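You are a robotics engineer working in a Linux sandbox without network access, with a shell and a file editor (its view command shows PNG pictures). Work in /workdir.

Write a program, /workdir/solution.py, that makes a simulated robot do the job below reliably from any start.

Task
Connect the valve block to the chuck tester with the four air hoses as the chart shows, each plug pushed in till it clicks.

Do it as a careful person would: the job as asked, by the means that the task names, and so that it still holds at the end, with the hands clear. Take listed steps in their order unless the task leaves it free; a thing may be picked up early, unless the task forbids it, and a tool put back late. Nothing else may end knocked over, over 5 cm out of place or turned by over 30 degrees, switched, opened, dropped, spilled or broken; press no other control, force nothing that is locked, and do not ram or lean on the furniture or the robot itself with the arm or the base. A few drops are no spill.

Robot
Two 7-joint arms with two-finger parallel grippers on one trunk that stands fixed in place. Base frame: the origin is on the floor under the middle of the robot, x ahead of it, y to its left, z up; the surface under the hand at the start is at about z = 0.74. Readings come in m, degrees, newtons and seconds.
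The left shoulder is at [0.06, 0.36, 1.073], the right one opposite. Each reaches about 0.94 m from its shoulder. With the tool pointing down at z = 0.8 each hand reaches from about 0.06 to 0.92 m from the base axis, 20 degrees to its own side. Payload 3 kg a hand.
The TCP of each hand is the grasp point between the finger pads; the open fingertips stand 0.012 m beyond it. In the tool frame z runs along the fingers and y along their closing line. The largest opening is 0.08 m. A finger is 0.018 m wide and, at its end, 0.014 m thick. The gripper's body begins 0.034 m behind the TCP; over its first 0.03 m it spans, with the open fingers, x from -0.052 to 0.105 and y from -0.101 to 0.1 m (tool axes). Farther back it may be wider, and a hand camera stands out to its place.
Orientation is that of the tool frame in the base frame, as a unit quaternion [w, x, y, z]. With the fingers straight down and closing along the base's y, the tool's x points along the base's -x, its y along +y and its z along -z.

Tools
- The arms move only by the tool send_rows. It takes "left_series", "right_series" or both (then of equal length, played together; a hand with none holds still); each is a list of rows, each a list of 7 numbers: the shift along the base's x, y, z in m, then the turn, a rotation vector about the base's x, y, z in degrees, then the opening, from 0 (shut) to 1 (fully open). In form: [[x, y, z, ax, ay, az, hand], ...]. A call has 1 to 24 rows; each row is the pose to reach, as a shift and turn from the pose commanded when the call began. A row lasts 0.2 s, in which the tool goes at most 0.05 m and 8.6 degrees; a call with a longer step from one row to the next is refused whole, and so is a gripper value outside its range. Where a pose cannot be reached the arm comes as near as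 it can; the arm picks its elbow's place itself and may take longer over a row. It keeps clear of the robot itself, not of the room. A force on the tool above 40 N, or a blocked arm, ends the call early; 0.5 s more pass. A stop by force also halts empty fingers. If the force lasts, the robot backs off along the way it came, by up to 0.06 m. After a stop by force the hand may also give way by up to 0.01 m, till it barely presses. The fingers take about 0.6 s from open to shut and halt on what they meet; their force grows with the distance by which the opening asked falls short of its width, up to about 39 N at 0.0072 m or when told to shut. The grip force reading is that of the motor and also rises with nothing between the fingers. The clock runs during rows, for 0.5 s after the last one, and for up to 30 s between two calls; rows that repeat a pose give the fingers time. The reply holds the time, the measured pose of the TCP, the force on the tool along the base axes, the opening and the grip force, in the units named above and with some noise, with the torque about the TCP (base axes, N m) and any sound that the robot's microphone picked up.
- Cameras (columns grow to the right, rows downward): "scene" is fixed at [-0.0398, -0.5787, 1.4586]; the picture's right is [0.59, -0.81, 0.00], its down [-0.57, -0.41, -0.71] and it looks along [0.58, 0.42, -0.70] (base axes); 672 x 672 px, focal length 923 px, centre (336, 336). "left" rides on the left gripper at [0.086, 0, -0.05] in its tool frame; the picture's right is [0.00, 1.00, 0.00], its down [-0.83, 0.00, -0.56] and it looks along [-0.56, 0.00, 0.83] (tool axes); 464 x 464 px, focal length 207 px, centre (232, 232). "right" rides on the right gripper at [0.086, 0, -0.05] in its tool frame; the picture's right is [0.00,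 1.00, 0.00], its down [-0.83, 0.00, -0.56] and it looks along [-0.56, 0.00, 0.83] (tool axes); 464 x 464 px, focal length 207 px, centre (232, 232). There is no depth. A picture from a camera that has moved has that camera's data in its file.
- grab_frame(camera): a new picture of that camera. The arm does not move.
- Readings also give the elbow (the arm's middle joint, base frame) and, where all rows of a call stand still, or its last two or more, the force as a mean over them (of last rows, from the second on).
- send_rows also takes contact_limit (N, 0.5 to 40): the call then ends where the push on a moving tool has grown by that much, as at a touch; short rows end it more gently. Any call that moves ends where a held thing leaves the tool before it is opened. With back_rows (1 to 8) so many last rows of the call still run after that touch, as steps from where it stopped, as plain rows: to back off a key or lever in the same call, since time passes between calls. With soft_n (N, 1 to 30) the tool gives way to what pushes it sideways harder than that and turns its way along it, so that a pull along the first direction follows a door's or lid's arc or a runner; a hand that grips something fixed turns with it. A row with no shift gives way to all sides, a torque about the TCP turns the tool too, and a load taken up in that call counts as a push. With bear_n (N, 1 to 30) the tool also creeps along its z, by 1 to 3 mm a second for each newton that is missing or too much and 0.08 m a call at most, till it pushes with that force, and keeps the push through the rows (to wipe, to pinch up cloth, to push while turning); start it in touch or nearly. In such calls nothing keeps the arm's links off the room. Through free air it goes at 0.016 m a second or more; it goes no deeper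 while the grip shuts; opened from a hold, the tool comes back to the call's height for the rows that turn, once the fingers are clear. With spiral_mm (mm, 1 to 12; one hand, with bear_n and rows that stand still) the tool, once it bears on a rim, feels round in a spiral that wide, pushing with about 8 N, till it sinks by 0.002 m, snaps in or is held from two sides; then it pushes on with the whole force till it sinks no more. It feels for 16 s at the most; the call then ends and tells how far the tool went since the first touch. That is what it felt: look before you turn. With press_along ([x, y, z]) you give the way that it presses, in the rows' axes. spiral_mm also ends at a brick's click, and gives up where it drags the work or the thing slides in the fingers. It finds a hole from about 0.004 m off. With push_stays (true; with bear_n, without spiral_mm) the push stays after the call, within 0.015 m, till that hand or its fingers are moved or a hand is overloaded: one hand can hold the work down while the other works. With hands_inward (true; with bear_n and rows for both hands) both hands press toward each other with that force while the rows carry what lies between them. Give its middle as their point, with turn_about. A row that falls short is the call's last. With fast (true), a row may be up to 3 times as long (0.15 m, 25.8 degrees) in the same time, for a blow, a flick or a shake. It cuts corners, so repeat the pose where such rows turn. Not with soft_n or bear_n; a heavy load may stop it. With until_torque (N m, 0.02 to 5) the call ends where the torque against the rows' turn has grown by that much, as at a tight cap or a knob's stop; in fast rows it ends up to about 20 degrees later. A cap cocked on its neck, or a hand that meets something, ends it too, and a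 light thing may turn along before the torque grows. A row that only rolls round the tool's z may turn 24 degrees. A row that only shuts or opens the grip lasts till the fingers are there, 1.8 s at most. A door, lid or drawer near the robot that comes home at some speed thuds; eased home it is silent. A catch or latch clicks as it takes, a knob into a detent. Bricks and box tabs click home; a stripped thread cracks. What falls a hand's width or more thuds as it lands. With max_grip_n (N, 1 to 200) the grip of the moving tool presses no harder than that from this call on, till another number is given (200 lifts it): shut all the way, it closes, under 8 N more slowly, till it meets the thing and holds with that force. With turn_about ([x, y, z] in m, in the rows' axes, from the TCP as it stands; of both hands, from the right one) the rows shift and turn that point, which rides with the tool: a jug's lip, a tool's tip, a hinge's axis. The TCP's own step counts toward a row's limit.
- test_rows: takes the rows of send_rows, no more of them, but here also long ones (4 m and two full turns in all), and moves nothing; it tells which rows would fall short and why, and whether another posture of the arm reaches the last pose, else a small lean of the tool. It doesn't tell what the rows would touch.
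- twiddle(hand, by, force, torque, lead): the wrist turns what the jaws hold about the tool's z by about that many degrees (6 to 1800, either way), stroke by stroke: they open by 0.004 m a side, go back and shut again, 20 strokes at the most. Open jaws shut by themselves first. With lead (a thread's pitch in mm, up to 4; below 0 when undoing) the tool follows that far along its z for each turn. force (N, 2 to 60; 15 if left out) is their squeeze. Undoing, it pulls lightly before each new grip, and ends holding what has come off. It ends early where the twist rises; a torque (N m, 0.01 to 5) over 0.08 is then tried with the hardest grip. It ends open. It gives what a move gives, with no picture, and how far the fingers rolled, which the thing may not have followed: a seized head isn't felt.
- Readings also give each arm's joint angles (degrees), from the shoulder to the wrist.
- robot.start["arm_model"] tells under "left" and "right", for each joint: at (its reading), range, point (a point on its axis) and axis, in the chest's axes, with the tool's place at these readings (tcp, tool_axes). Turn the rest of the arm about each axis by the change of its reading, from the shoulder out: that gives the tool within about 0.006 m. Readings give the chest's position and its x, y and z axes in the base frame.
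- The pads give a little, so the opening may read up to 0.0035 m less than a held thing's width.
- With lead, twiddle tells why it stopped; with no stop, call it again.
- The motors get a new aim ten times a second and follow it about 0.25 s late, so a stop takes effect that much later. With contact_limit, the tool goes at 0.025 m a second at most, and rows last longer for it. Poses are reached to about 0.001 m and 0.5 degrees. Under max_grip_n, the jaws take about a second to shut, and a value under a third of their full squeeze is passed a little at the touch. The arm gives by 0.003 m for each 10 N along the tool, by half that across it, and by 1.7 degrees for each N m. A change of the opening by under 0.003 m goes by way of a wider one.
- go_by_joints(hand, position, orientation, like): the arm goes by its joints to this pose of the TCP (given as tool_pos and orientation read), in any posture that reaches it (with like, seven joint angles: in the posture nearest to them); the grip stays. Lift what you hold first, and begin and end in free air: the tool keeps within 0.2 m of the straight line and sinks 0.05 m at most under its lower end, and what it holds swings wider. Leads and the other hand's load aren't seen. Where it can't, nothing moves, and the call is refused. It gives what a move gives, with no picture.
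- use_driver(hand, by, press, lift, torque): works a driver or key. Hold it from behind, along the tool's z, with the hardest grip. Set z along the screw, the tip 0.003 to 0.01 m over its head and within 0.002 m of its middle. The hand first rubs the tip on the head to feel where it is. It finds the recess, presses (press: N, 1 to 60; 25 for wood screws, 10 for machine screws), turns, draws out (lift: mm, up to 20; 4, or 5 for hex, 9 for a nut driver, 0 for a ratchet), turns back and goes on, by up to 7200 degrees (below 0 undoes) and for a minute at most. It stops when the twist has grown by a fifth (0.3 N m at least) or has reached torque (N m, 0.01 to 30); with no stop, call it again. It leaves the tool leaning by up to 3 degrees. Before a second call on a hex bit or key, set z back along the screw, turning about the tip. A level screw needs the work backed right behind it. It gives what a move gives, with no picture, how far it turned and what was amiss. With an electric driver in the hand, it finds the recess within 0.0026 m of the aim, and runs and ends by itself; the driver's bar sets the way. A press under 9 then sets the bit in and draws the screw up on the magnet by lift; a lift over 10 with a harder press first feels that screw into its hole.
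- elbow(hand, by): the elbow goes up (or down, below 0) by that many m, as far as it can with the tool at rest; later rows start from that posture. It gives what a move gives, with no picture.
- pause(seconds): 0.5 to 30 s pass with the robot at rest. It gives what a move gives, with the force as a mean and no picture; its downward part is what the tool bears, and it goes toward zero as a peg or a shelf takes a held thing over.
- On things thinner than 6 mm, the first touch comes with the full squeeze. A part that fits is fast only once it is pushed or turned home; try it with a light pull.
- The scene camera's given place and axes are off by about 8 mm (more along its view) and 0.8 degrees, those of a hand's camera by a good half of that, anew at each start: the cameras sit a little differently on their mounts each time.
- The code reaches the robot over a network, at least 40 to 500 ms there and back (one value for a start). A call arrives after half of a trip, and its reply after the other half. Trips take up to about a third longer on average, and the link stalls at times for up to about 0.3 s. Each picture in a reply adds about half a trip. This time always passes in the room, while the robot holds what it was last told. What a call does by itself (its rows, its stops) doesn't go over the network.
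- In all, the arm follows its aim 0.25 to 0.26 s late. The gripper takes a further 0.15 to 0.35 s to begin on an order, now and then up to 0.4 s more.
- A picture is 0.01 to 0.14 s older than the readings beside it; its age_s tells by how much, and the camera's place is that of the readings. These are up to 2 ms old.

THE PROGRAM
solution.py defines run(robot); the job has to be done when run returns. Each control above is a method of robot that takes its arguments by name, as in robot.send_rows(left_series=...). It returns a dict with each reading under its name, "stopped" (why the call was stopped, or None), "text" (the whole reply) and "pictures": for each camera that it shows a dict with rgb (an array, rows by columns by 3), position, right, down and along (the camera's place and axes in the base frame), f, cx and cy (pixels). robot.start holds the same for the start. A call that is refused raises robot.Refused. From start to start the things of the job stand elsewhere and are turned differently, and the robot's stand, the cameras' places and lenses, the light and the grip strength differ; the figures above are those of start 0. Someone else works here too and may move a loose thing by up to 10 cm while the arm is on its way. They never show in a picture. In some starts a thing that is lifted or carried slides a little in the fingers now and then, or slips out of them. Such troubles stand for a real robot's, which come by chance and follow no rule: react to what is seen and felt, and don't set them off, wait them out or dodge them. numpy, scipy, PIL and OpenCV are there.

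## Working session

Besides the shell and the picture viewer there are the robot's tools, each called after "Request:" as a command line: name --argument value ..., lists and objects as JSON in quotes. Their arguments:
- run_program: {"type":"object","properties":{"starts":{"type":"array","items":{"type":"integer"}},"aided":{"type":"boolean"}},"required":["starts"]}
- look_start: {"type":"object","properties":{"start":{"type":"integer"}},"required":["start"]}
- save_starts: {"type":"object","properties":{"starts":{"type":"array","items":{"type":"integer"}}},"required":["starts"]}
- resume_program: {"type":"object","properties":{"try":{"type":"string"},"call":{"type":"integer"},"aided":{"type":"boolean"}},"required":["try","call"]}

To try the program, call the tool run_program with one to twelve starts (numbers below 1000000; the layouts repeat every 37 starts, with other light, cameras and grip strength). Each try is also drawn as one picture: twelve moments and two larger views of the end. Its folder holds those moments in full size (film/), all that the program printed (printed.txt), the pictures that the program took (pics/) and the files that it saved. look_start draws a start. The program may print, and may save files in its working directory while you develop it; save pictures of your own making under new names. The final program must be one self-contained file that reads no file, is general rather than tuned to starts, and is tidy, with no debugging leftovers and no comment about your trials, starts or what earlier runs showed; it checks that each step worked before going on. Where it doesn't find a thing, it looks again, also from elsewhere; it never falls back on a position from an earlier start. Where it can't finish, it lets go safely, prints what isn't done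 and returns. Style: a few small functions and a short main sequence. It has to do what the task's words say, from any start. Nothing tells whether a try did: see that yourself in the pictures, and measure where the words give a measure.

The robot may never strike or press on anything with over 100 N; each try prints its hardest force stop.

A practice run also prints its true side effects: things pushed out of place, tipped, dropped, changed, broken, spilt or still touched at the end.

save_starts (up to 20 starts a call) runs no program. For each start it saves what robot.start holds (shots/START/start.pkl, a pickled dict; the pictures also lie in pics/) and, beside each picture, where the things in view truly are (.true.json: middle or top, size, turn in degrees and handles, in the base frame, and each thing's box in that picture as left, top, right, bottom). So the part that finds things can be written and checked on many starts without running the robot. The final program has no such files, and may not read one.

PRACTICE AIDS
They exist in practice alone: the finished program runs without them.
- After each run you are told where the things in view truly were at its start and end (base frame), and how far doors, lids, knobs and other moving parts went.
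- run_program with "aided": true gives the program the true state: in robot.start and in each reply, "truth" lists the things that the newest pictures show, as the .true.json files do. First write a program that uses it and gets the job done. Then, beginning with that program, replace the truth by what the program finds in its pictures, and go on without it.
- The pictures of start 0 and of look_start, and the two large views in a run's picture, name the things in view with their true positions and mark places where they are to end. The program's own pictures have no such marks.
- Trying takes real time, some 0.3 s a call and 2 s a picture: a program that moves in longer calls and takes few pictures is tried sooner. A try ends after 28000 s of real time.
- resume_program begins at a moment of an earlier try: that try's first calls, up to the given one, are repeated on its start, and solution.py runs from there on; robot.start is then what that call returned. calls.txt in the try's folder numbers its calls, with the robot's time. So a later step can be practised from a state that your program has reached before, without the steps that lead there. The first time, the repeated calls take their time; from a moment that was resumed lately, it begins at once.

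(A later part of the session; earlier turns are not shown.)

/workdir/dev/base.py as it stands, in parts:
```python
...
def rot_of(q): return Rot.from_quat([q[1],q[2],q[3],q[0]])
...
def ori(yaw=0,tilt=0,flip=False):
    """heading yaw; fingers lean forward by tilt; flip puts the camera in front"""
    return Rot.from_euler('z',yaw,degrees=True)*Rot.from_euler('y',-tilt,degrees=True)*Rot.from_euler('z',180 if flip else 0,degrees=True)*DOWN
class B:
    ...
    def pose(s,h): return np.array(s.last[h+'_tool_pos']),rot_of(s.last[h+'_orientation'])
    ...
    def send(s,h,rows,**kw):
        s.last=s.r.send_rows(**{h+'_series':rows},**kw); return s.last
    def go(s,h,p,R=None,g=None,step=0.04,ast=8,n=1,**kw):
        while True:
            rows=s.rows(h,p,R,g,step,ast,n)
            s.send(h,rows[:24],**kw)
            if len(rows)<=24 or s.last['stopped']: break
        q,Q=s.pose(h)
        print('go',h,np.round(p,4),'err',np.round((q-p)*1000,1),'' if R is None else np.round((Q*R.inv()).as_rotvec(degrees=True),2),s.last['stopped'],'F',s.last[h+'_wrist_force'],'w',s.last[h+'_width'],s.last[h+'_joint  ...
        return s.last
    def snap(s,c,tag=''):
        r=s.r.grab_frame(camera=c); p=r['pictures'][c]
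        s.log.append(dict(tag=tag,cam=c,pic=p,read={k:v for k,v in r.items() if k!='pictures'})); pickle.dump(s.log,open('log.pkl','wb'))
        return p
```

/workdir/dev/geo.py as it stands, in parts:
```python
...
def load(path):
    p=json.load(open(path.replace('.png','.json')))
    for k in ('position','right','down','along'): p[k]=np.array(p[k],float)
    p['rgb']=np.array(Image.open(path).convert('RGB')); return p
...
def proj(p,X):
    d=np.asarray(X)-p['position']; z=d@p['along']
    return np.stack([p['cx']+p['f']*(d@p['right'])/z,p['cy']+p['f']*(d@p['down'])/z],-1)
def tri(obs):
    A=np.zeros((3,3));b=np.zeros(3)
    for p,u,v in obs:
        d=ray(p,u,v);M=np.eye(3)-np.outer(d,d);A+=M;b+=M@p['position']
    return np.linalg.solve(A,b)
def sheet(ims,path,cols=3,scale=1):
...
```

View /workdir/v/a.png

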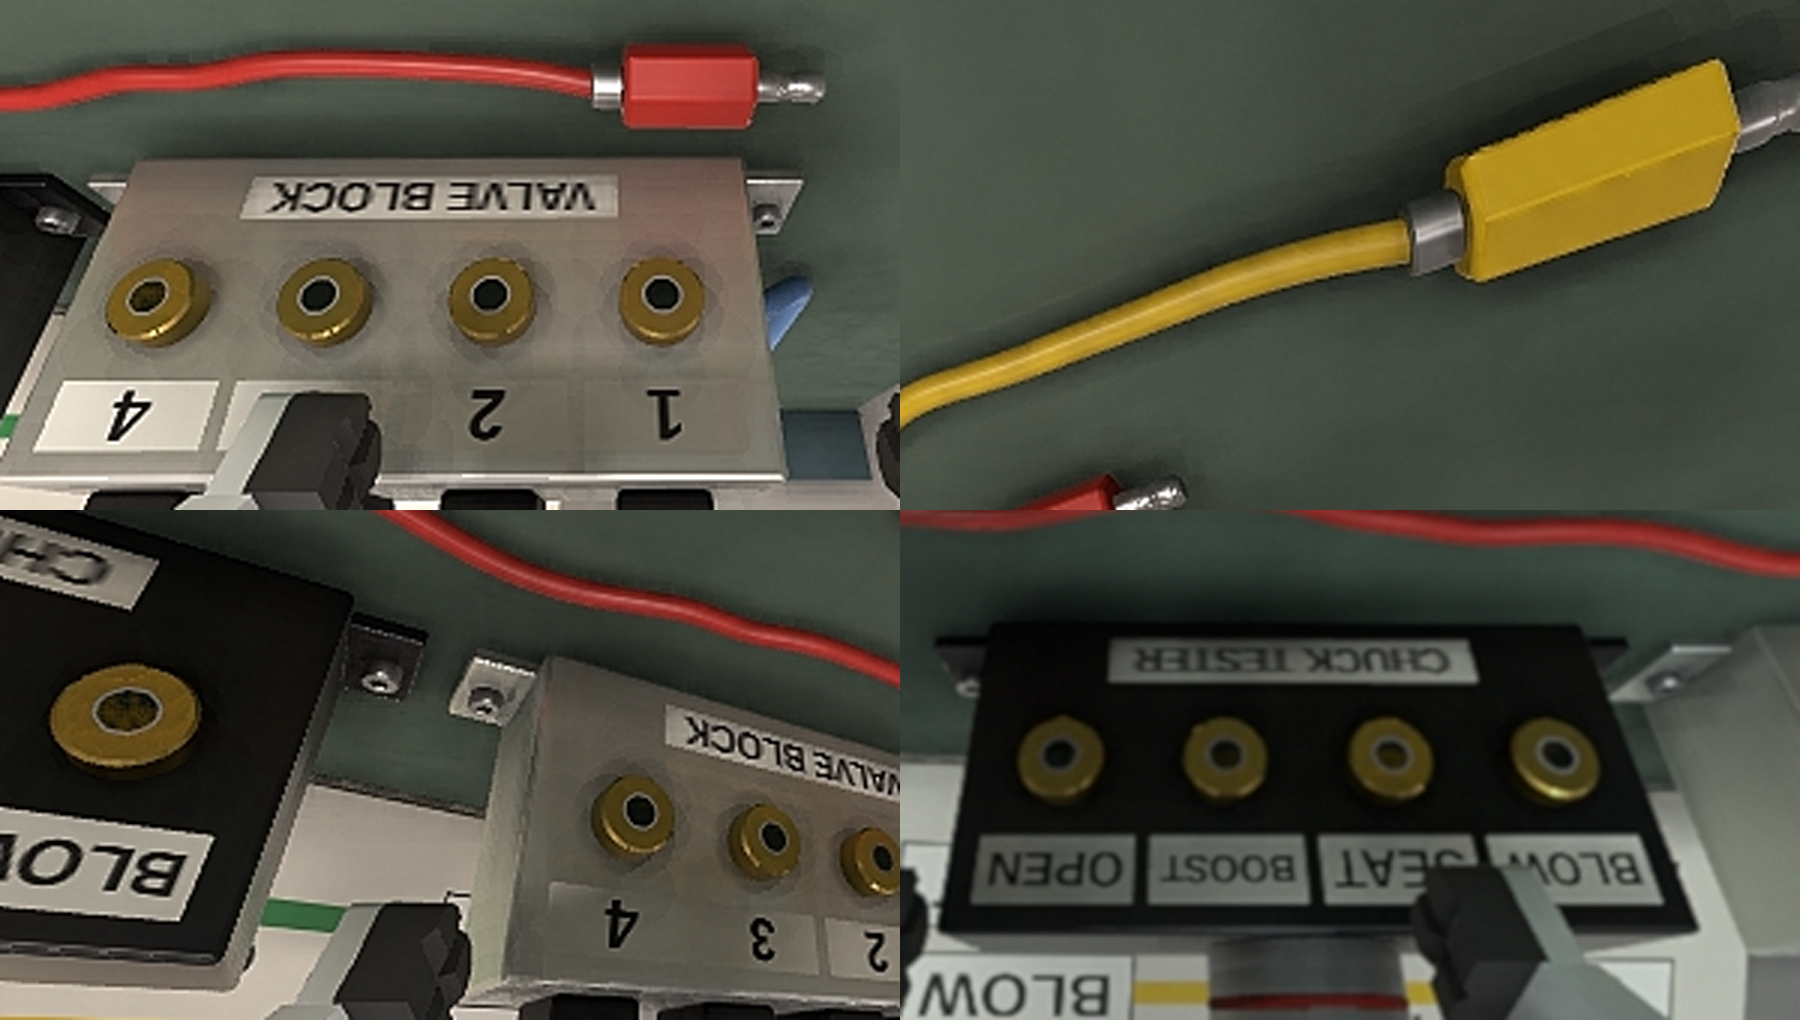

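```bash
cd /workdir; cat > dev/ba0.py <<'E'
import sys; sys.path.insert(0,'dev')
from geo import *
from base import *
from scipy.optimize import least_squares
from scipy.ndimage import map_coordinates
L=pickle.load(open('runs/003_start0/log.pkl','rb'))
def rect(p,c,yaw,half=0.014,res=0.0002):
    a=np.array([-np.sin(yaw),np.cos(yaw),0]);g=np.arange(-half,half+1e-9,res)
    X=c+g[None,:,None]*a+g[:,None,None]*np.array([0,0,1.])
    uv=proj(p,X).astype(np.float32)
    return cv2.remap(p['rgb'],uv[...,0]-.5,uv[...,1]-.5,cv2.INTER_CUBIC),X
def ringfind(p,c,yaw,R=0.0043):
    im,X=rect(p,c,yaw); b=im[...,2].astype(np.float32)
    g=np.arange(-35,36)*0.0002; r=np.hypot(*np.meshgrid(g,g))
    k=np.exp(-((r-R)/0.0006)**2); k/=k.sum(); m=(r<0.007)*1.; k=k-m/m.sum()
    s=cv2.filter2D(b,-1,k.astype(np.float32))[35:-35,35:-35]
    i,j=np.unravel_index(s.argmax(),s.shape)
    return X[i+35,j+35],s.max(),im
def fix(p,T,x):
    q=dict(p);R=T*Rot.from_rotvec(x[3:6])*T.inv()
    q['position']=p['position']+T.apply(x[:3])
    for k in('right','down','along'):q[k]=R.apply(p[k])
    return q
if __name__=='__main__':
  for h,idx,pix in (('left',range(1,7),{1:[(766,240),(712,240),(659,240),(607,240)],2:[(1178,268),(1121,268),(1064,268),(1007,268)],3:[(1759,266),(1701,266),(1644,266),(1586,266)],5:[(676,735)]}),('right',range(8,14),{8:[(296,1168),(244,1168),(191,1168),(138,1168)],9:[(707,1192),(651,1192),(594,1192),(539,1192)],10:[(1286,1189),(1231,1189),(1176,1189),(1120,1189)]})):
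    P=np.array([tri([(L[i]['pic'],v[k][0]%464,v[k][1]%464) for i,v in pix.items() if len(v)==4]) for k in range(4)]);print(P)
    x=np.zeros(6)
    T={i:rot_of(L[i]['read'][h+'_orientation']) for i in idx}
    for it in range(3):
        d=P[0]-P[3];yaw=np.arctan2(-d[0],d[1]);obs=[];ims=[]
        for i in idx:
            p=fix(L[i]['pic'],T[i],x)
            for k in range(4):
                c,s,im=ringfind(p,P[k],yaw);ims.append(im)
                obs.append((i,k,proj(p,c),s))
        def res(z):
            return np.concatenate([proj(fix(L[i]['pic'],T[i],z[:6]),z[6:].reshape(4,3)[k])-uv for i,k,uv,s in obs]+[z[:3]/0.004*.3,z[3:6]/0.01*.3])
        o=least_squares(res,np.r_[x,P.ravel()],loss='cauchy',f_scale=.5,x_scale=.001);x=o.x[:6];P=o.x[6:].reshape(4,3)
    print(x[:3]*1000,np.degrees(x[3:]));print(P,np.linalg.norm(np.diff(P,axis=0),axis=1),np.degrees(yaw));print(np.round(o.fun[:-6].reshape(-1,8),2));print(np.round([o[3] for o in obs]))
    sheet(ims,f'v/{h}.png',8,1.5)
    pickle.dump((x,P,yaw),open(f'dev/ba_{h}.pkl','wb'))
E
python3 dev/ba0.py
```

```text
[[ 0.5655357   0.11385569  0.78642791]
 [ 0.56692002  0.07412667  0.78581569]
 [ 0.56714089  0.03437096  0.78571649]
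 [ 0.56854152 -0.0059813   0.78508863]]Traceback (most recent call last):
  File "/workdir/dev/ba0.py", line 28, in <module>
    T={i:rot_of(L[i]['read'][h+'_orientation']) for i in idx}
                ~~~~~~~~~~~~^^^^^^^^^^^^^^^^^^
KeyError: 'left_orientation'
```

```bash
cd /workdir; sed -i "s/T={i:rot_of(L\[i\]\['read'\]\[h+'_orientation'\]) for i in idx}/T={i:Rot.from_matrix(np.column_stack([L[i]['pic'][k] for k in('right','down','along')])) for i in idx}/" dev/ba0.py; python3 dev/ba0.py; python3 -c "
import pickle
L=pickle.load(open('runs/003_start0/log.pkl','rb'));print(L[1]['read'],{k:v for k,v in L[1]['pic'].items() if k!='rgb'})
import sys; sys.path.insert(0,'dev')
from geo import *
sheet([np.array(Image.open(f'v/{h}.png')) for h in ('left','right')],'v/a.png',1)
"
```

```text
[[ 0.5655357   0.11385569  0.78642791]
 [ 0.56692002  0.07412667  0.78581569]
 [ 0.56714089  0.03437096  0.78571649]
 [ 0.56854152 -0.0059813   0.78508863]]
[-2.30737455  1.24131825  2.49776198] [ 0.16916369 -0.59748107  0.11378873]
[[ 0.56916285  0.11074559  0.78538135]
 [ 0.56919981  0.07090161  0.78544093]
 [ 0.56920467  0.03105534  0.78557544]
 [ 0.56930775 -0.00880921  0.78563892]] [0.03984403 0.0398465  0.03986473] 0.1232008915495201
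[[ 0.05  0.02  0.05  0.    0.03  0.    0.04  0.  ]
 [ 0.03  0.05  0.06  0.02  0.07  0.02  0.09  0.02]
 [ 0.13 -0.01  0.08 -0.04  0.03 -0.05  0.01 -0.05]
 [ 0.03 -0.01  0.02 -0.02 -0.   -0.01 -0.01  0.  ]
 [-0.01 -0.11  0.02  0.07  0.01  0.06  0.03  0.05]
 [-0.38  0.01 -0.4  -0.02 -0.19 -0.01 -0.22 -0.01]]
[34. 44. 43. 49. 46. 44. 50. 43. 38. 32. 41. 40. 30. 33. 32. 28. 22. 14.
 26. 37. 11.  8. 17. 29.]
[[ 0.56907769 -0.11094928  0.78414694]
 [ 0.56890036 -0.15085959  0.78427055]
 [ 0.56732571 -0.19079793  0.785028  ]
 [ 0.56861389 -0.23099061  0.78449259]]
[ 1.02753459 -0.95113698  1.7471015 ] [-0.40780008  0.18921661  0.11521791]
[[ 0.56943243 -0.10934639  0.78455279]
 [ 0.56961168 -0.14905924  0.78448248]
 [ 0.56949674 -0.18877421  0.78436755]
 [ 0.56954499 -0.2285902   0.78431898]] [0.03971331 0.0397153  0.03981604] -0.05970941749589834
[[ 0.19  0.04  0.3   0.05  0.29 -0.    0.29  0.1 ]
 [-0.03  0.02 -0.21  0.02 -0.   -0.02 -0.12 -0.2 ]
 [ 0.06 -0.23 -0.06 -0.23 -0.24 -0.01 -0.29  0.08]
 [-0.04  0.08  0.06  0.08 -0.04  0.07  0.12 -0.08]
 [-0.19  0.02 -0.03  0.03  0.04 -0.01  0.1   0.05]
 [-0.06  0.03  0.02  0.02 -0.01  0.   -0.03  0.02]]
[26. 23. 22. 18. 26. 18. 17. 11. 27. 21. 15. 14. 13. 13.  9.  8. 17. 13.
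 15. 20. 17. 16.  9. 11.]
{'stopped': None, 'text': 'taken', 'taken': '', 'truth': [{'name': 'red air hose', 'centre': [0.536, -0.126, 0.744], 'corners': [[0.533, -0.347, 0.748], [0.533, -0.347, 0.748], [0.539, 0.095, 0.748], [0.539, 0.095, 0.748]], 'top_z': 0.748}, {'name': 'red hose plug', 'centre': [0.54, 0.12, 0.748], 'size': [0.016, 0.018, 0.051], 'yaw': -168.0, 'tilt': 90, 'foot_top_z': [0.74, 0.756]}, {'name': 'red hose plug', 'centre': [0.532, -0.371, 0.748], 'size': [0.016, 0.018, 0.051], 'yaw': -164.0, 'tilt': 90, 'foot_top_z': [0.74, 0.756]}, {'name': 'blue air hose', 'centre': [0.313, -0.094, 0.744], 'corners': [[0.3, 0.126, 0.748], [0.325, -0.315, 0.748], [0.325, -0.315, 0.748], [0.3, 0.126, 0.748]], 'top_z': 0.748}, {'name': 'blue hose plug', 'centre': [0.326, -0.339, 0.748], 'size': [0.016, 0.018, 0.051], 'yaw': -167.0, 'tilt': 90, 'foot_top_z': [0.74, 0.756]}, {'name': 'yellow air hose', 'centre': [0.478, -0.021, 0.744], 'corners': [[0.451, -0.241, 0.748], [0.451, -0.241, 0.748], [0.505, 0.198, 0.748], [0.505, 0.198, 0.748]], 'top_z': 0.748}, {'name': 'yellow hose plug', 'centre': [0.447, -0.265, 0.748], 'size': [0.016, 0.018, 0.051], 'yaw': -169.0, 'tilt': 90, 'foot_top_z': [0.74, 0.756]}, {'name': 'green air hose', 'centre': [0.421, -0.14, 0.744], 'corners': [[0.403, 0.081, 0.748], [0.439, -0.36, 0.748], [0.439, -0.36, 0.748], [0.403, 0.081, 0.748]], 'top_z': 0.748}, {'name': 'green hose plug', 'centre': [0.441, -0.384, 0.748], 'size': [0.016, 0.018, 0.051], 'yaw': -162.0, 'tilt': 90, 'foot_top_z': [0.74, 0.756]}, {'name': 'brass height sleeve', 'centre': [0.49, -0.56, 0.794], 'size': [0.032, 0.032, 0.108], 'yaw': -90.0, 'tilt': 0, 'foot_top_z': [0.74, 0.848]}, {'name': 'hose chart', 'centre': [0.792, -0.141, 0.873], 'size': [0.42, 0.193, 0.265], 'yaw':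 -96.0, 'tilt': 0, 'foot_top_z': [0.74, 1.005]}, {'name': 'round anvil', 'centre': [0.37, -0.56, 0.757], 'size': [0.042, 0.042, 0.024], 'yaw': -90.0, 'tilt': 0, 'foot_top_z': [0.745, 0.769]}, {'name': 'anvil holder', 'centre': [0.37, -0.56, 0.747], 'size': [0.056, 0.056, 0.014], 'yaw': -90.0, 'tilt': 0, 'foot_top_z': [0.74, 0.754]}]} {'position': array([0.4306, 0.0614, 0.8608]), 'right': array([-0.0024,  1.    , -0.0021]), 'down': array([0.5145, 0.003 , 0.8576]), 'along': array([ 0.8576,  0.0011, -0.5145]), 'f': 207.0, 'cx': 232.0, 'cy': 232.0, 'age_s': 0.017}
```

View /workdir/v/a.png

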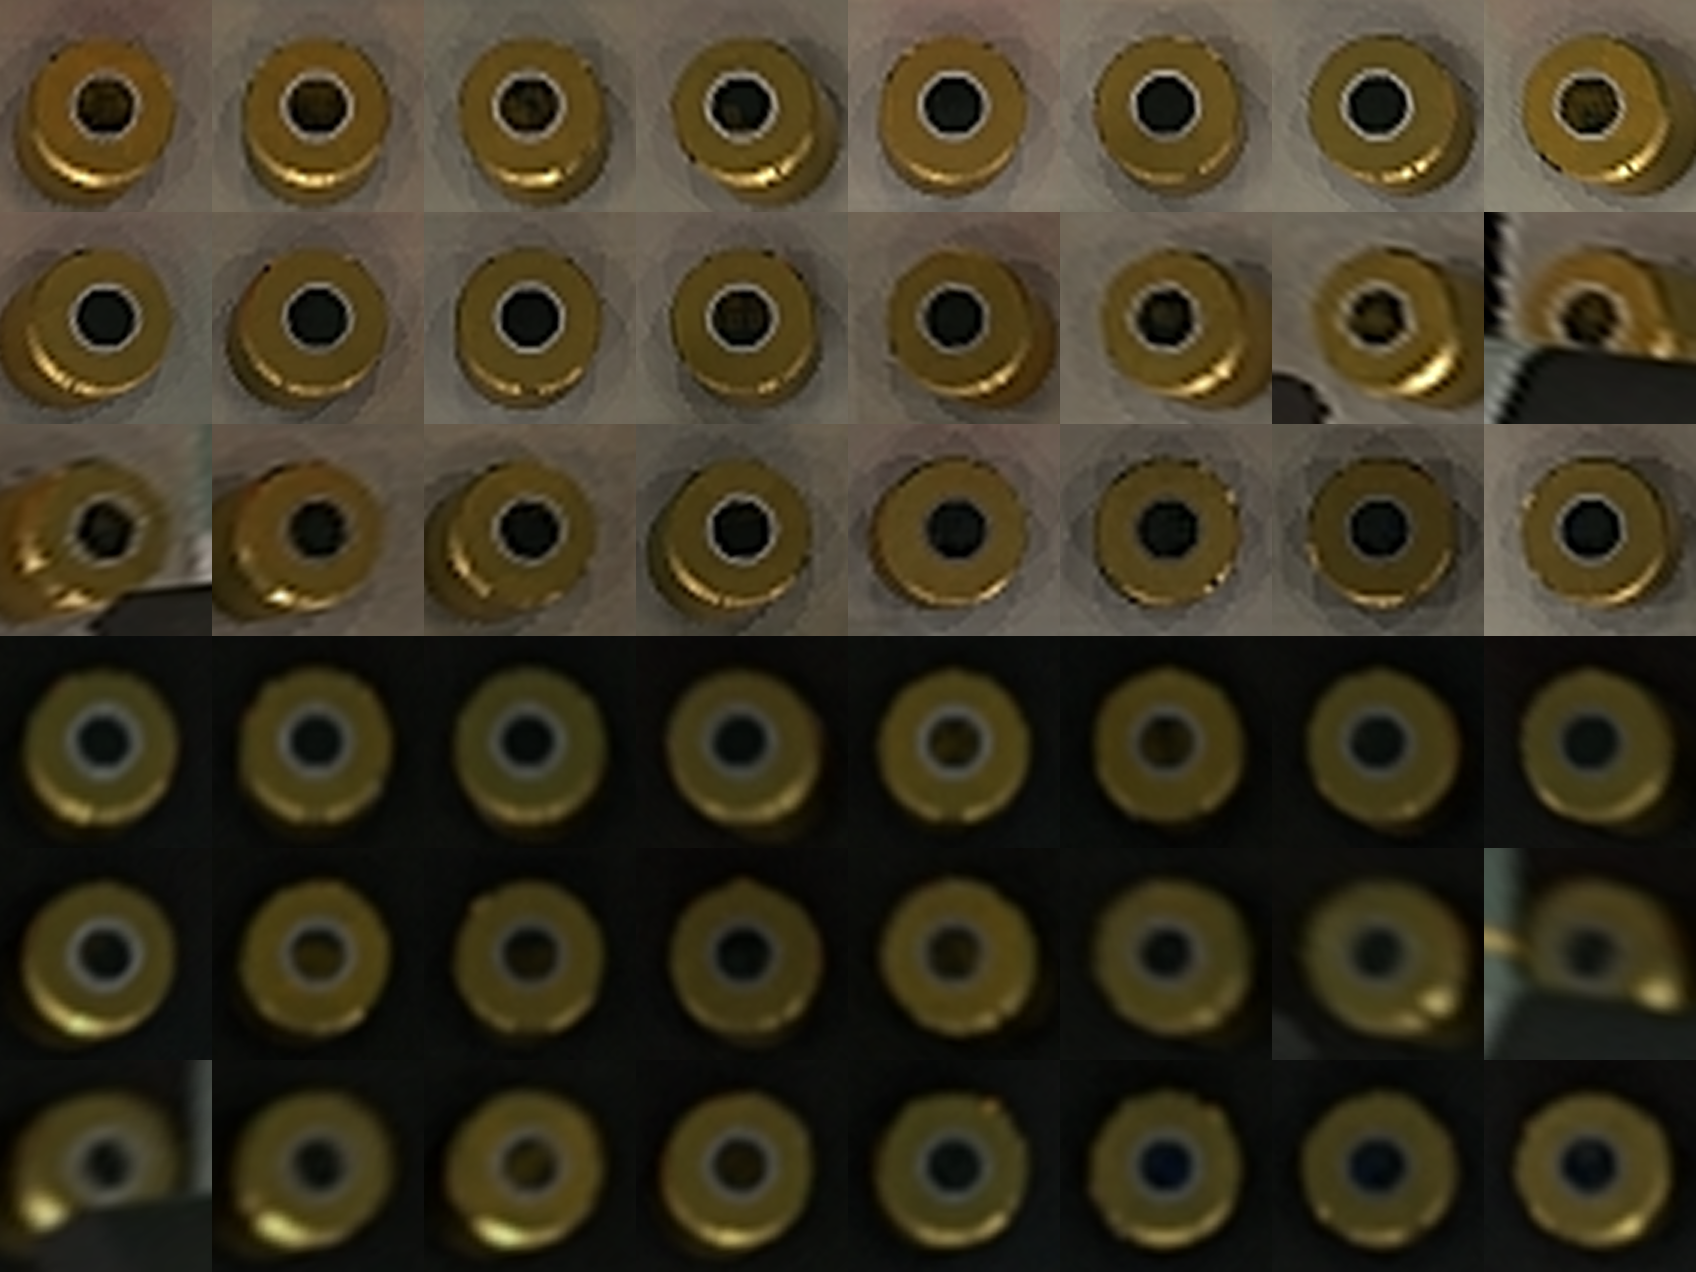

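```bash
cd /workdir; python3 - <<'E'
import sys; sys.path.insert(0,'dev')
from ba0 import *
def cal(i):
    h=L[i]['cam'];x,P,yaw=pickle.load(open(f'dev/ba_{h}.pkl','rb'))
    p=L[i]['pic'];return fix(p,Rot.from_matrix(np.column_stack([p[k] for k in('right','down','along')])),x)
def t(*o): return np.round(tri([(cal(i),u%464,v%464) for i,u,v in o]),4)
print('valve top front corner L',t((0,321,250),(1,807,292),(2,1219,329)))
print('valve top front corner R',t((0,131,251),(1,565,293),(3,1536,331)))
print('valve bottom front L',t((1,786,202),(2,1206,223)))
print('solenoid 4 cap',t((0,155,293),(1,656,340),(3,1583,372)))
print('solenoid 4 top front', t((0,141,275),(3,1567,368)))
print('tester top corner',t((8,96,1224),(10,1081,1249),(7,1517,715)))
print('chuck',t((7,1610,748),(0,-15,272)))
# plug in top view
p=cal(2)
for u,v in [(30+593/3,170+85/3),(30+622/3,170+85/3),(30+757/3,170+87/3),(30+824/3,170+88/3)]: print(onz(p,u,v,0.748))
a=np.array(Image.open('shots/9/pics/000_scene.png'));b=np.array(Image.open('shots/2/pics/000_scene.png'));c=np.array(Image.open('shots/6/pics/000_scene.png'))
sheet([a[0:230,170:400],a[0:230,440:670],b[0:230,300:530],c[70:300,410:640],L[1]['pic']['rgb'][234:464,0:230],L[1]['pic']['rgb'][234:464,234:464]],'v/a.png',3,2.5)
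E
```

```text
valve top front corner L [0.58   0.1357 0.822 ]
valve top front corner R [ 0.5802 -0.0362  0.8233]
valve bottom front L [0.573  0.1348 0.7458]
solenoid 4 cap [0.6016 0.0037 0.8506]
solenoid 4 top front [ 0.5878 -0.0186  0.8451]
tester top corner [ 0.5846 -0.2554  0.8218]
chuck [ 0.317  -0.1454  1.1044]
[0.53928255 0.09497461 0.748     ]
[0.5393217  0.10137524 0.748     ]
[0.54018638 0.13129153 0.748     ]
[0.54062052 0.14622439 0.748     ]
```

View /workdir/v/a.png

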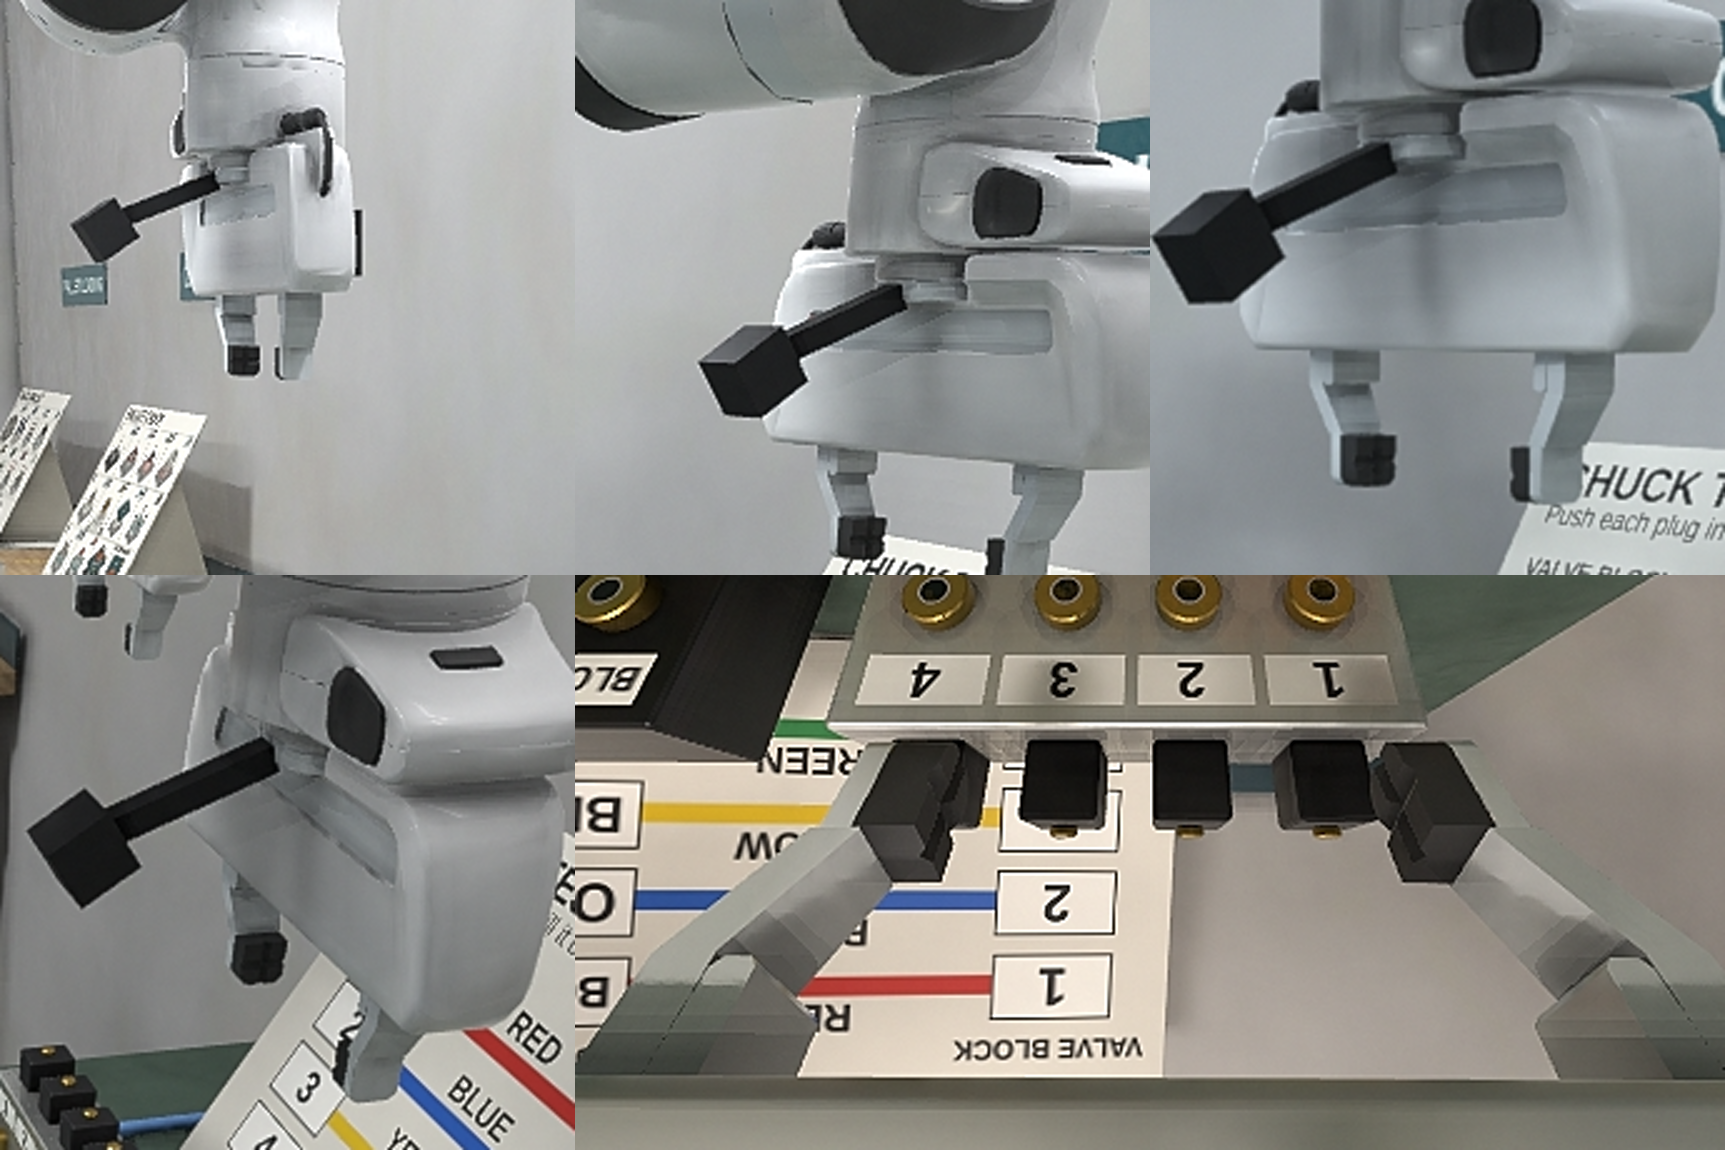

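```bash
cd /workdir; python3 - <<'E'
import sys; sys.path.insert(0,'dev')
from geo import *
import collections
S=collections.defaultdict(list)
ims=[]
for s in range(37):
    st=pickle.load(open(f'shots/{s}/start.pkl','rb'))
    for c in ('left','right'):
        p=st['pictures'][c]; hsv=cv2.cvtColor(cv2.blur(p['rgb'],(3,3)),cv2.COLOR_RGB2HSV)
        T=json.load(open(f'shots/{s}/pics/000_{c}.true.json'))['things']
        for t in T:
            if 'plug' in t['name']:
                u,v=proj(p,t['centre'])
                if 8<u<456 and 8<v<290:
                    w=hsv[int(v)-4:int(v)+5,int(u)-4:int(u)+5].reshape(-1,3); k=w[:,1].argsort()[-20:]
                    m=w[k].astype(int); m[:,0]=(m[:,0]+20)%180-20
                    S[t['name'].split()[0]].append(np.median(m,0))
        S['table'].append(np.median(hsv[20:120,180:280].reshape(-1,3),0))
        if s in (4,5,7,10,11,19,21,26,33,35): ims.append(p['rgb'][:330])
for k,v in S.items(): print(k,len(v),'\n',np.percentile(v,[0,5,50,95,100],axis=0).T)
sheet(ims,'v/a.png',4)
E
```

```text
red 87 
 [[  0.     0.     1.     2.     2.5 ]
 [134.   166.95 182.   196.1  198.  ]
 [ 84.   108.5  161.   193.35 209.  ]]
yellow 87 
 [[ 21.    22.    23.    25.    26.  ]
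 [138.   177.35 198.5  216.55 228.  ]
 [ 78.   125.2  191.5  226.7  247.  ]]
green 58 
 [[ 23.     56.3    67.     70.15   73.   ]
 [ 72.5   124.8   143.75  160.225 188.   ]
 [ 59.     69.85  102.25  141.975 156.   ]]
table 74 
 [[ 42.    52.3   69.    83.05  90.  ]
 [ 21.    25.3   34.5   46.    52.  ]
 [ 65.    75.65  94.   117.   121.  ]]
blue 28 
 [[109.    109.    110.    111.    111.   ]
 [165.5   169.175 179.25  191.45  195.5  ]
 [101.    101.675 139.25  184.55  190.5  ]]
```

View /workdir/v/a.png

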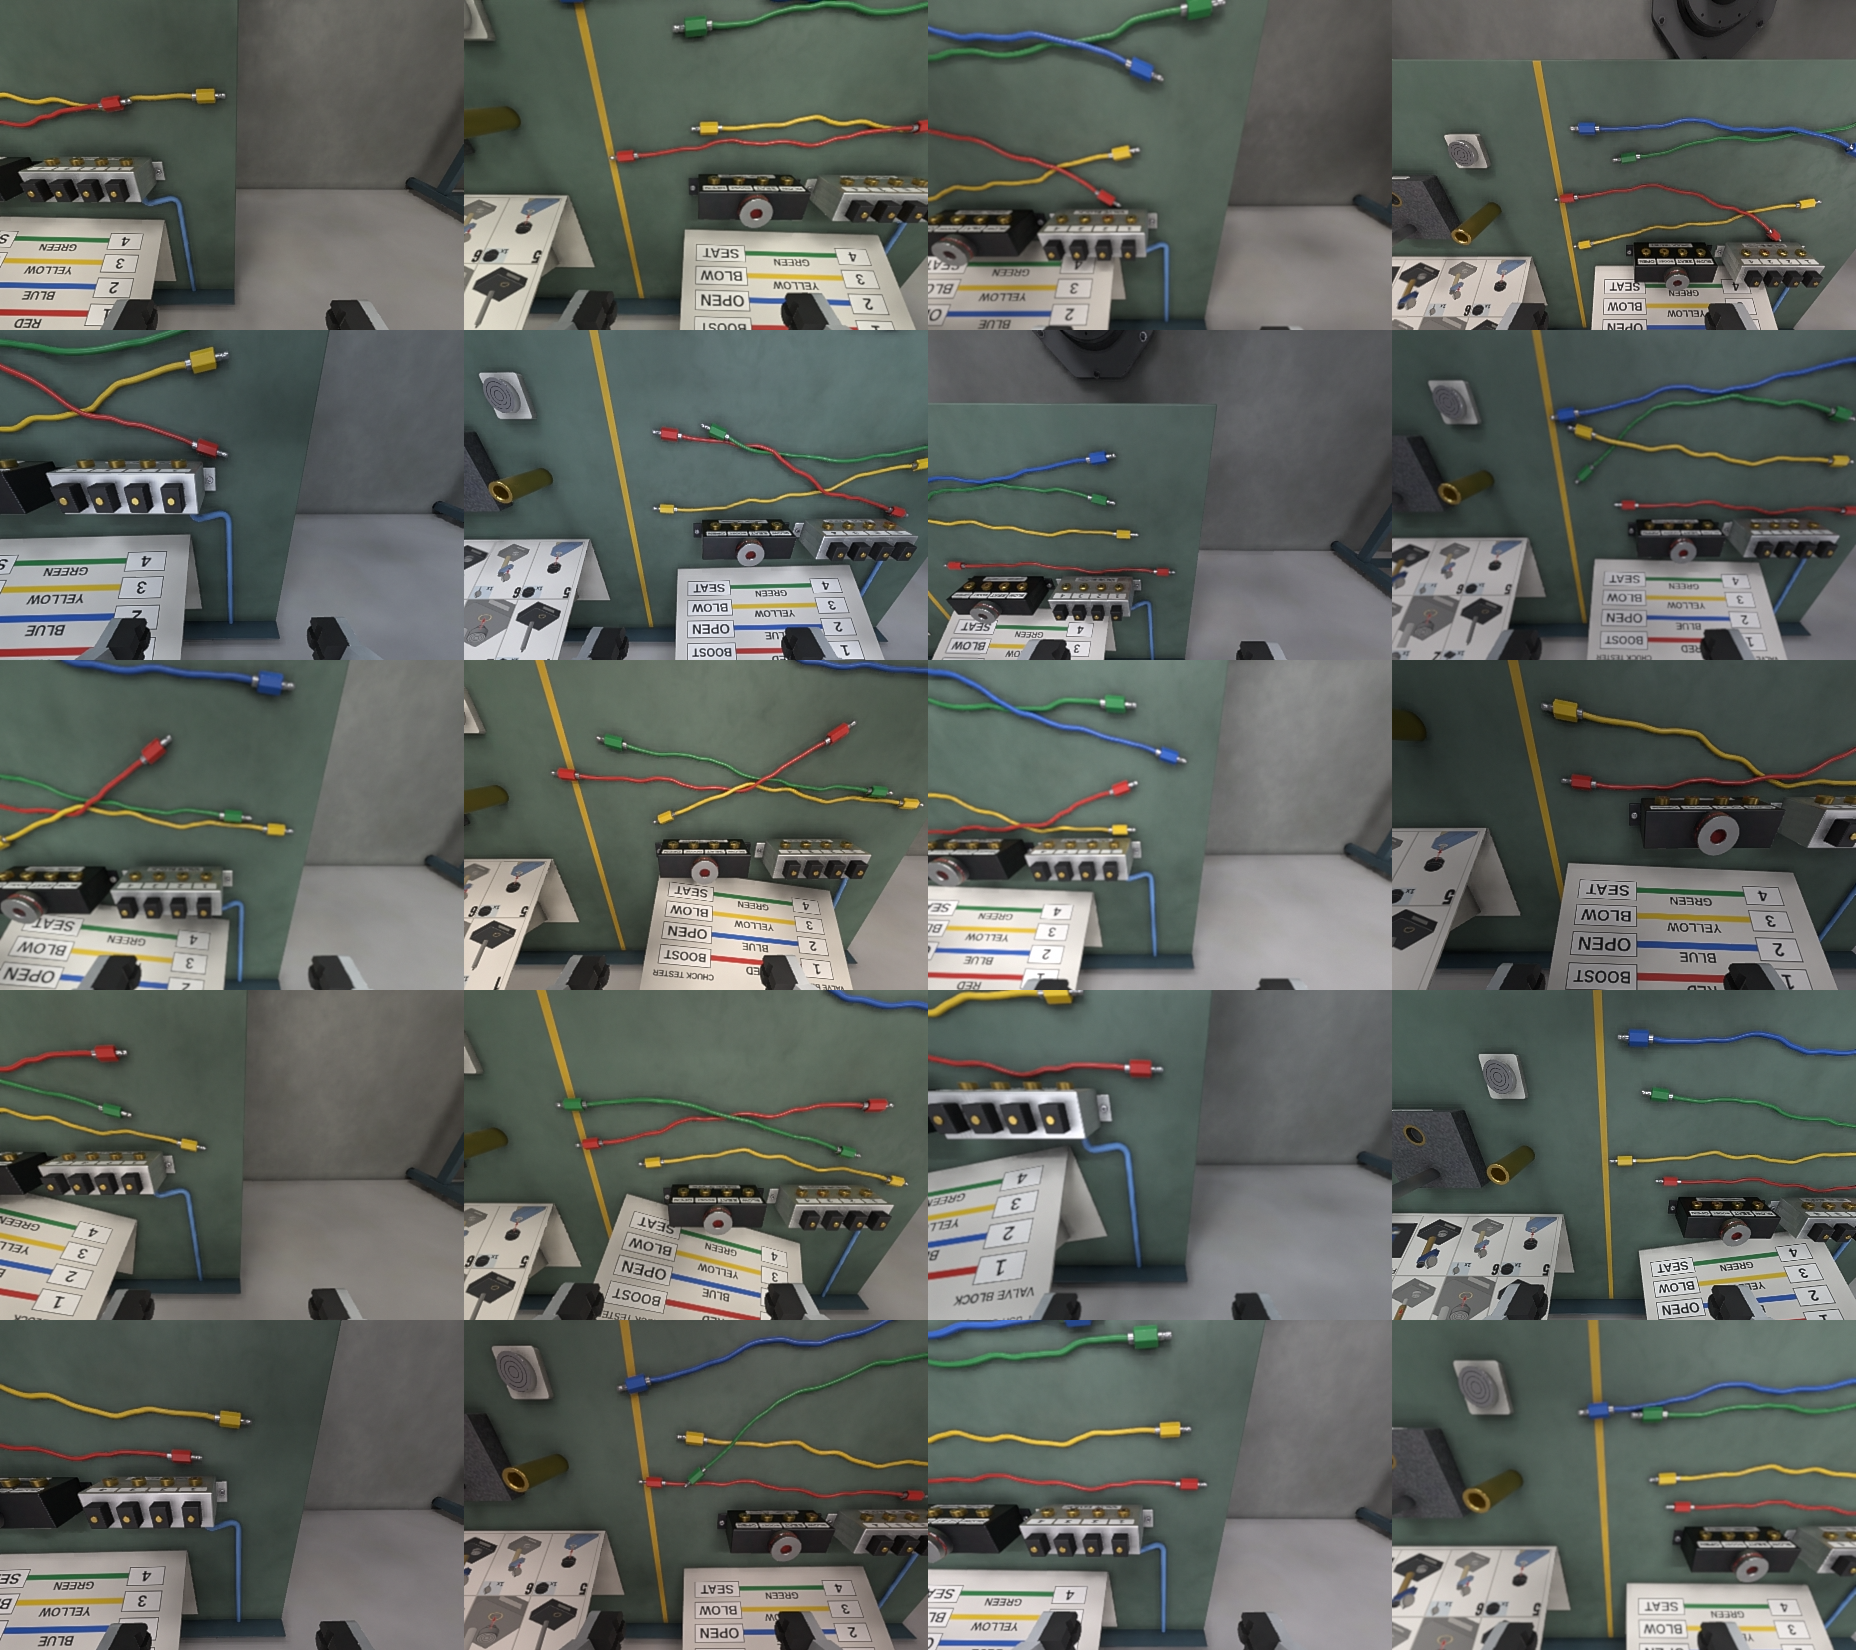

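```bash
cd /workdir; cat >> dev/base.py <<'E'

HUES={'red':1,'yellow':23,'green':67,'blue':110}
def proj(p,X):
    d=np.asarray(X)-p['position']; z=d@p['along']
    return np.stack([p['cx']+p['f']*(d@p['right'])/z,p['cy']+p['f']*(d@p['down'])/z],-1)
def cmask(rgb,c):
    hsv=cv2.cvtColor(rgb,cv2.COLOR_RGB2HSV).astype(int)
    dh=np.abs((hsv[...,0]-HUES[c]+90)%180-90)
    return (dh<(14 if c=='green' else 8))&(hsv[...,1]>(95 if c=='green' else 120))&(hsv[...,2]>35)
def quick(p,c,near,z=0.748,half=0.06):
    g=np.arange(-half,half,0.0005); X=np.stack(np.broadcast_arrays(near[0]+g[:,None],near[1]+g[None,:],z),-1)
    uv=proj(p,X).astype(np.float32)
    im=cv2.remap(p['rgb'],uv[...,0]-.5,uv[...,1]-.5,cv2.INTER_LINEAR)
    m=cmask(im,c).astype(np.uint8)
    o=cv2.morphologyEx(m,cv2.MORPH_OPEN,cv2.getStructuringElement(cv2.MORPH_ELLIPSE,(25,25)))
    n,lab,st,ce=cv2.connectedComponentsWithStats(o); k=1+st[1:,4].argmax()
    P=X[lab==k]; c0=P.mean(0); w,V=np.linalg.eigh(np.cov(P[:,:2].T)); a=np.r_[V[:,1],0]
    s=(X[m>0]-c0)@a; 
    if ((s>0.02)&(s<0.04)).sum()>((s<-0.02)&(s>-0.04)).sum(): a=-a
    return c0,np.degrees(np.arctan2(a[1],a[0]))
def fixcam(p,x):
    T=np.column_stack([p[k] for k in('right','down','along')]); q=dict(p)
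    q['position']=p['position']+T@x[:3]; M=T@Rot.from_rotvec(x[3:]).as_matrix()
    q['right'],q['down'],q['along']=M.T; return q
def hd(yaw): return np.array([np.cos(np.radians(yaw)),np.sin(np.radians(yaw)),0])
Z=np.array([0,0,1.])
E
cat dev/base.py > solution.py; cat >> solution.py <<'E'
CAL={'left':np.r_[-0.00231,0.00124,0.0025,np.radians([0.169,-0.597,0.114])],'right':np.r_[0.00103,-0.00095,0.00175,np.radians([-0.408,0.189,0.115])]}
T=30
def do(b,h,col,near,yaw0,port):
    robot=b.r
    b.go(h,[near[0],near[1],0.92],ori(yaw0,15,True))
    b.go(h,np.r_[near,0.82]-0.02*hd(yaw0),ori(yaw0,T,True),g=0.45)
    c,yaw=quick(fixcam(b.snap(h),CAL[h]),col,near); print('plug',c,yaw)
    g=c-0.003*hd(yaw)
    b.go(h,np.r_[g[:2],0.772],ori(yaw,T,True)); b.snap(h)
    b.go(h,np.r_[g[:2],0.745],ori(yaw,T,True),contact_limit=4)
    p,R=b.pose(h); print('touch',p, b.last['text'])
    b.go(h,np.r_[g[:2],0.756],ori(yaw,T,True)); b.snap(h)
    b.grip[h]=0; b.send(h,[[0]*7]*2); print(b.last[h+'_width'],b.last[h+'_finger_force'],b.last[h+'_wrist_force']); b.snap(h)
    p,R=b.pose(h); off=R.inv().apply(c-p); print('off',off)
    b.go(h,p+0.07*Z); b.snap(h); b.snap('scene')
    R=ori(0,T,True)
    b.go(h,port-R.apply(off)-0.08*hd(0)+0.03*Z,R,step=0.02,ast=6); b.snap(h); b.snap('scene')
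    for k in range(2): b.go(h,port-R.apply(off)-0.036*hd(0),R,n=3)
    b.snap(h)
    for k in range(14):
        b.send(h,[[0.002,0,0,0,0,0,0]]); print(k,b.pose(h)[0]+R.apply(off)-port,b.last[h+'_wrist_force'],b.last[h+'_moment'],b.last['stopped'],[ (k,v) for k,v in b.last.items() if 'sound' in k or 'hear' in k])
        if k in (5,13): b.snap(h)
    print(b.last['text']); b.snap('scene')
    b.grip[h]=0.32; b.send(h,[[0]*6+[0.32]]*2); b.snap(h)
    b.go(h,b.pose(h)[0]+[-0.02,0,0.04]); b.snap(h)
    b.go(h,[0.42,0.3 if h=='left' else -0.4,0.95],ori(0,15,True)); b.snap('scene')
def run(robot):
    b=B(robot)
    b.go('right',[0.45,-0.40,1.0],ori(-90,0,True))
    do(b,'left','green',[0.401,0.105],90,np.array([0.5693,-0.009,0.785]))
    b.snap('right')
E
```

```text
(no output)
```

Request:
run_program --starts '[0]' --aided true

```text
start 0: the program ran to its end; ended at 46 s after 44 calls; force stops 0; side effects: none; picture: runs/004_start0/film.png
truly, at the start (base frame, m): red air hose middle [0.536, -0.126, 0.744]; red hose plug middle [0.54, 0.12, 0.748], turned -168.0 degrees; red hose plug middle [0.532, -0.371, 0.748], turned -164.0 degrees; blue air hose middle [0.313, -0.094, 0.744]; blue hose plug middle [0.326, -0.339, 0.748], turned -167.0 degrees; yellow air hose middle [0.478, -0.021, 0.744]; yellow hose plug middle [0.508, 0.222, 0.748], turned -168.0 degrees; yellow hose plug middle [0.447, -0.265, 0.748], turned -169.0 degrees; green air hose middle [0.421, -0.14, 0.744]; green hose plug middle [0.401, 0.105, 0.748], turned -163.0 degrees; green hose plug middle [0.441, -0.384, 0.748], turned -162.0 degrees; hose chart middle [0.792, -0.141, 0.873], turned -96.0 degrees; brass height sleeve middle [0.49, -0.56, 0.794], turned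 -90.0 degrees
truly, at the end (base frame, m): red air hose middle [0.536, -0.126, 0.744]; red hose plug middle [0.54, 0.12, 0.748], turned -168.0 degrees; red hose plug middle [0.532, -0.371, 0.748], turned -164.0 degrees; blue air hose middle [0.313, -0.094, 0.744]; blue hose plug middle [0.298, 0.151, 0.748], turned -164.0 degrees; blue hose plug middle [0.326, -0.339, 0.748], turned -167.0 degrees; yellow air hose middle [0.478, -0.021, 0.744]; yellow hose plug middle [0.508, 0.222, 0.748], turned -168.0 degrees; yellow hose plug middle [0.447, -0.265, 0.748], turned -169.0 degrees; green air hose middle [0.435, -0.169, 0.754]; green hose plug middle [0.56, -0.01, 0.785], turned 136.0 degrees; green hose plug middle [0.444, -0.401, 0.748], turned 176.0 degrees; brass height sleeve middle [0.49, -0.56, 0.794], turned -90.0 degrees; round anvil middle [0.37, -0.56, 0.757], turned -90.0 degrees; anvil holder middle [0.37, -0.56, 0.747], turned -90.0 degrees
0.7, -65.3] []
go left [ 0.5293 -0.0085  0.7924] err [-1.1  0.8 -0.3] [ 0.39 -0.02 -0.13] None F [-0.6, 0.4, -0.3] w 0.0171 [27.7, 33.3, 9.0, 119.7, -86.2, 21.4, -65.3] []
0 [-0.03589277  0.00111504 -0.00010557] [-0.1, -0.2, -0.5] [-0.04, -0.01, 0.0] None []
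1 [-0.03369277  0.00061504 -0.00010557] [0.0, -0.6, -0.5] [0.0, -0.03, -0.01] None []
2 [-0.03159277  0.00121504 -0.00040557] [-0.3, 1.1, 0.1] [0.04, -0.01, 0.04] None []
3 [-0.03049277  0.00161504 -0.00070557] [-0.3, 0.1, -0.4] [-0.01, 0.0, 0.03] None []
4 [-0.03009277  0.00111504 -0.00100557] [-4.3, -0.1, -0.3] [0.0, 0.01, -0.01] None []
5 [-0.03029277  0.00101504 -0.00100557] [-9.6, 0.6, 0.9] [-0.01, 0.0, 0.05] None []
6 [-0.03019277  0.00081504 -0.00100557] [-16.6, 2.3, 0.8] [0.02, 0.11, 0.17] None []
7 [-0.03009277  0.00031504 -0.00100557] [-19.1, 4.0, 1.8] [0.06, 0.12, 0.19] None []
8 [-0.02999277 -0.00018496 -0.00130557] [-22.6, 3.9, 3.0] [0.02, 0.07, 0.2] None []
9 [-0.02429277 -0.00148496  0.00089443] [-6.0, -2.3, -0.2] [0.01, 0.15, -0.06] None []
10 [-0.01969277 -0.00128496  0.00079443] [-8.3, -3.6, 2.3] [0.01, -0.04, -0.08] None []
11 [-0.01879277 -0.00158496  0.00059443] [-11.1, -0.2, 3.4] [0.02, -0.03, 0.03] None []
12 [-0.01619277 -0.00158496  0.00059443] [-10.6, -1.5, 2.4] [-0.04, 0.04, -0.05] None []
13 [-0.01459277 -0.00148496  0.00059443] [-10.4, -1.4, 2.1] [0.01, -0.05, -0.01] None [('heard', 'snap')]
clock: 38.1
left_tool_pos: [0.5507, -0.01, 0.793]
left_orientation: [-0.001, 0.966, -0.002, 0.259]
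left_wrist_force: [-10.4, -1.4, 2.1]
left_moment: [0.01, -0.05, -0.01]
left_width: 0.0176
left_finger_force: 39.3
left_joint angles: [26.5, 35.2, 9.1, 116.4, -83.8, 21.1, -69.1]
left_elbow: [0.2773, 0.2359, 1.2829]
right_tool_pos: [0.4476, -0.3993, 1.0005]
right_orientation: [0.001, 0.707, -0.707, -0.001]
right_wrist_force: [0.7, -0.9, -0.5]
right_moment: [0.0, -0.01, -0.02]
right_width: 0.0799
right_finger_force: 0.0
right_joint angles: [6.2, -22.4, -12.2, 152.8, -6.2, 49.5, -91.0]
right_elbow: [0.016, -0.3814, 1.3949]
left joints allow a turn about the tool's z of: [140.0, -190.0]
chest position: [-0.0003, 0.0001, 1.0729]
chest axes: [[1.0, 0.0, 0.0003], [0.0, 1.0, 0.0], [-0.0003, 0.0, 1.0]]
heard: snap
go left [ 0.5307 -0.01    0.833 ] err [ 5.4  2.4 -0. ]  None F [-0.1, -0.6, 0.3] w 0.0253 [25.5, 28.2, 11.0, 121.8, -79.0, 22.0, -73.0] []
go left [0.42 0.3  0.95] err [-4.3 -0.8 -2.9] [-0.26  0.07  0.2 ] None F [0.3, 0.2, 0.1] w 0.0253 [17.2, -26.0, -10.5, 170.6, -17.9, 21.0, -156.6] []
```

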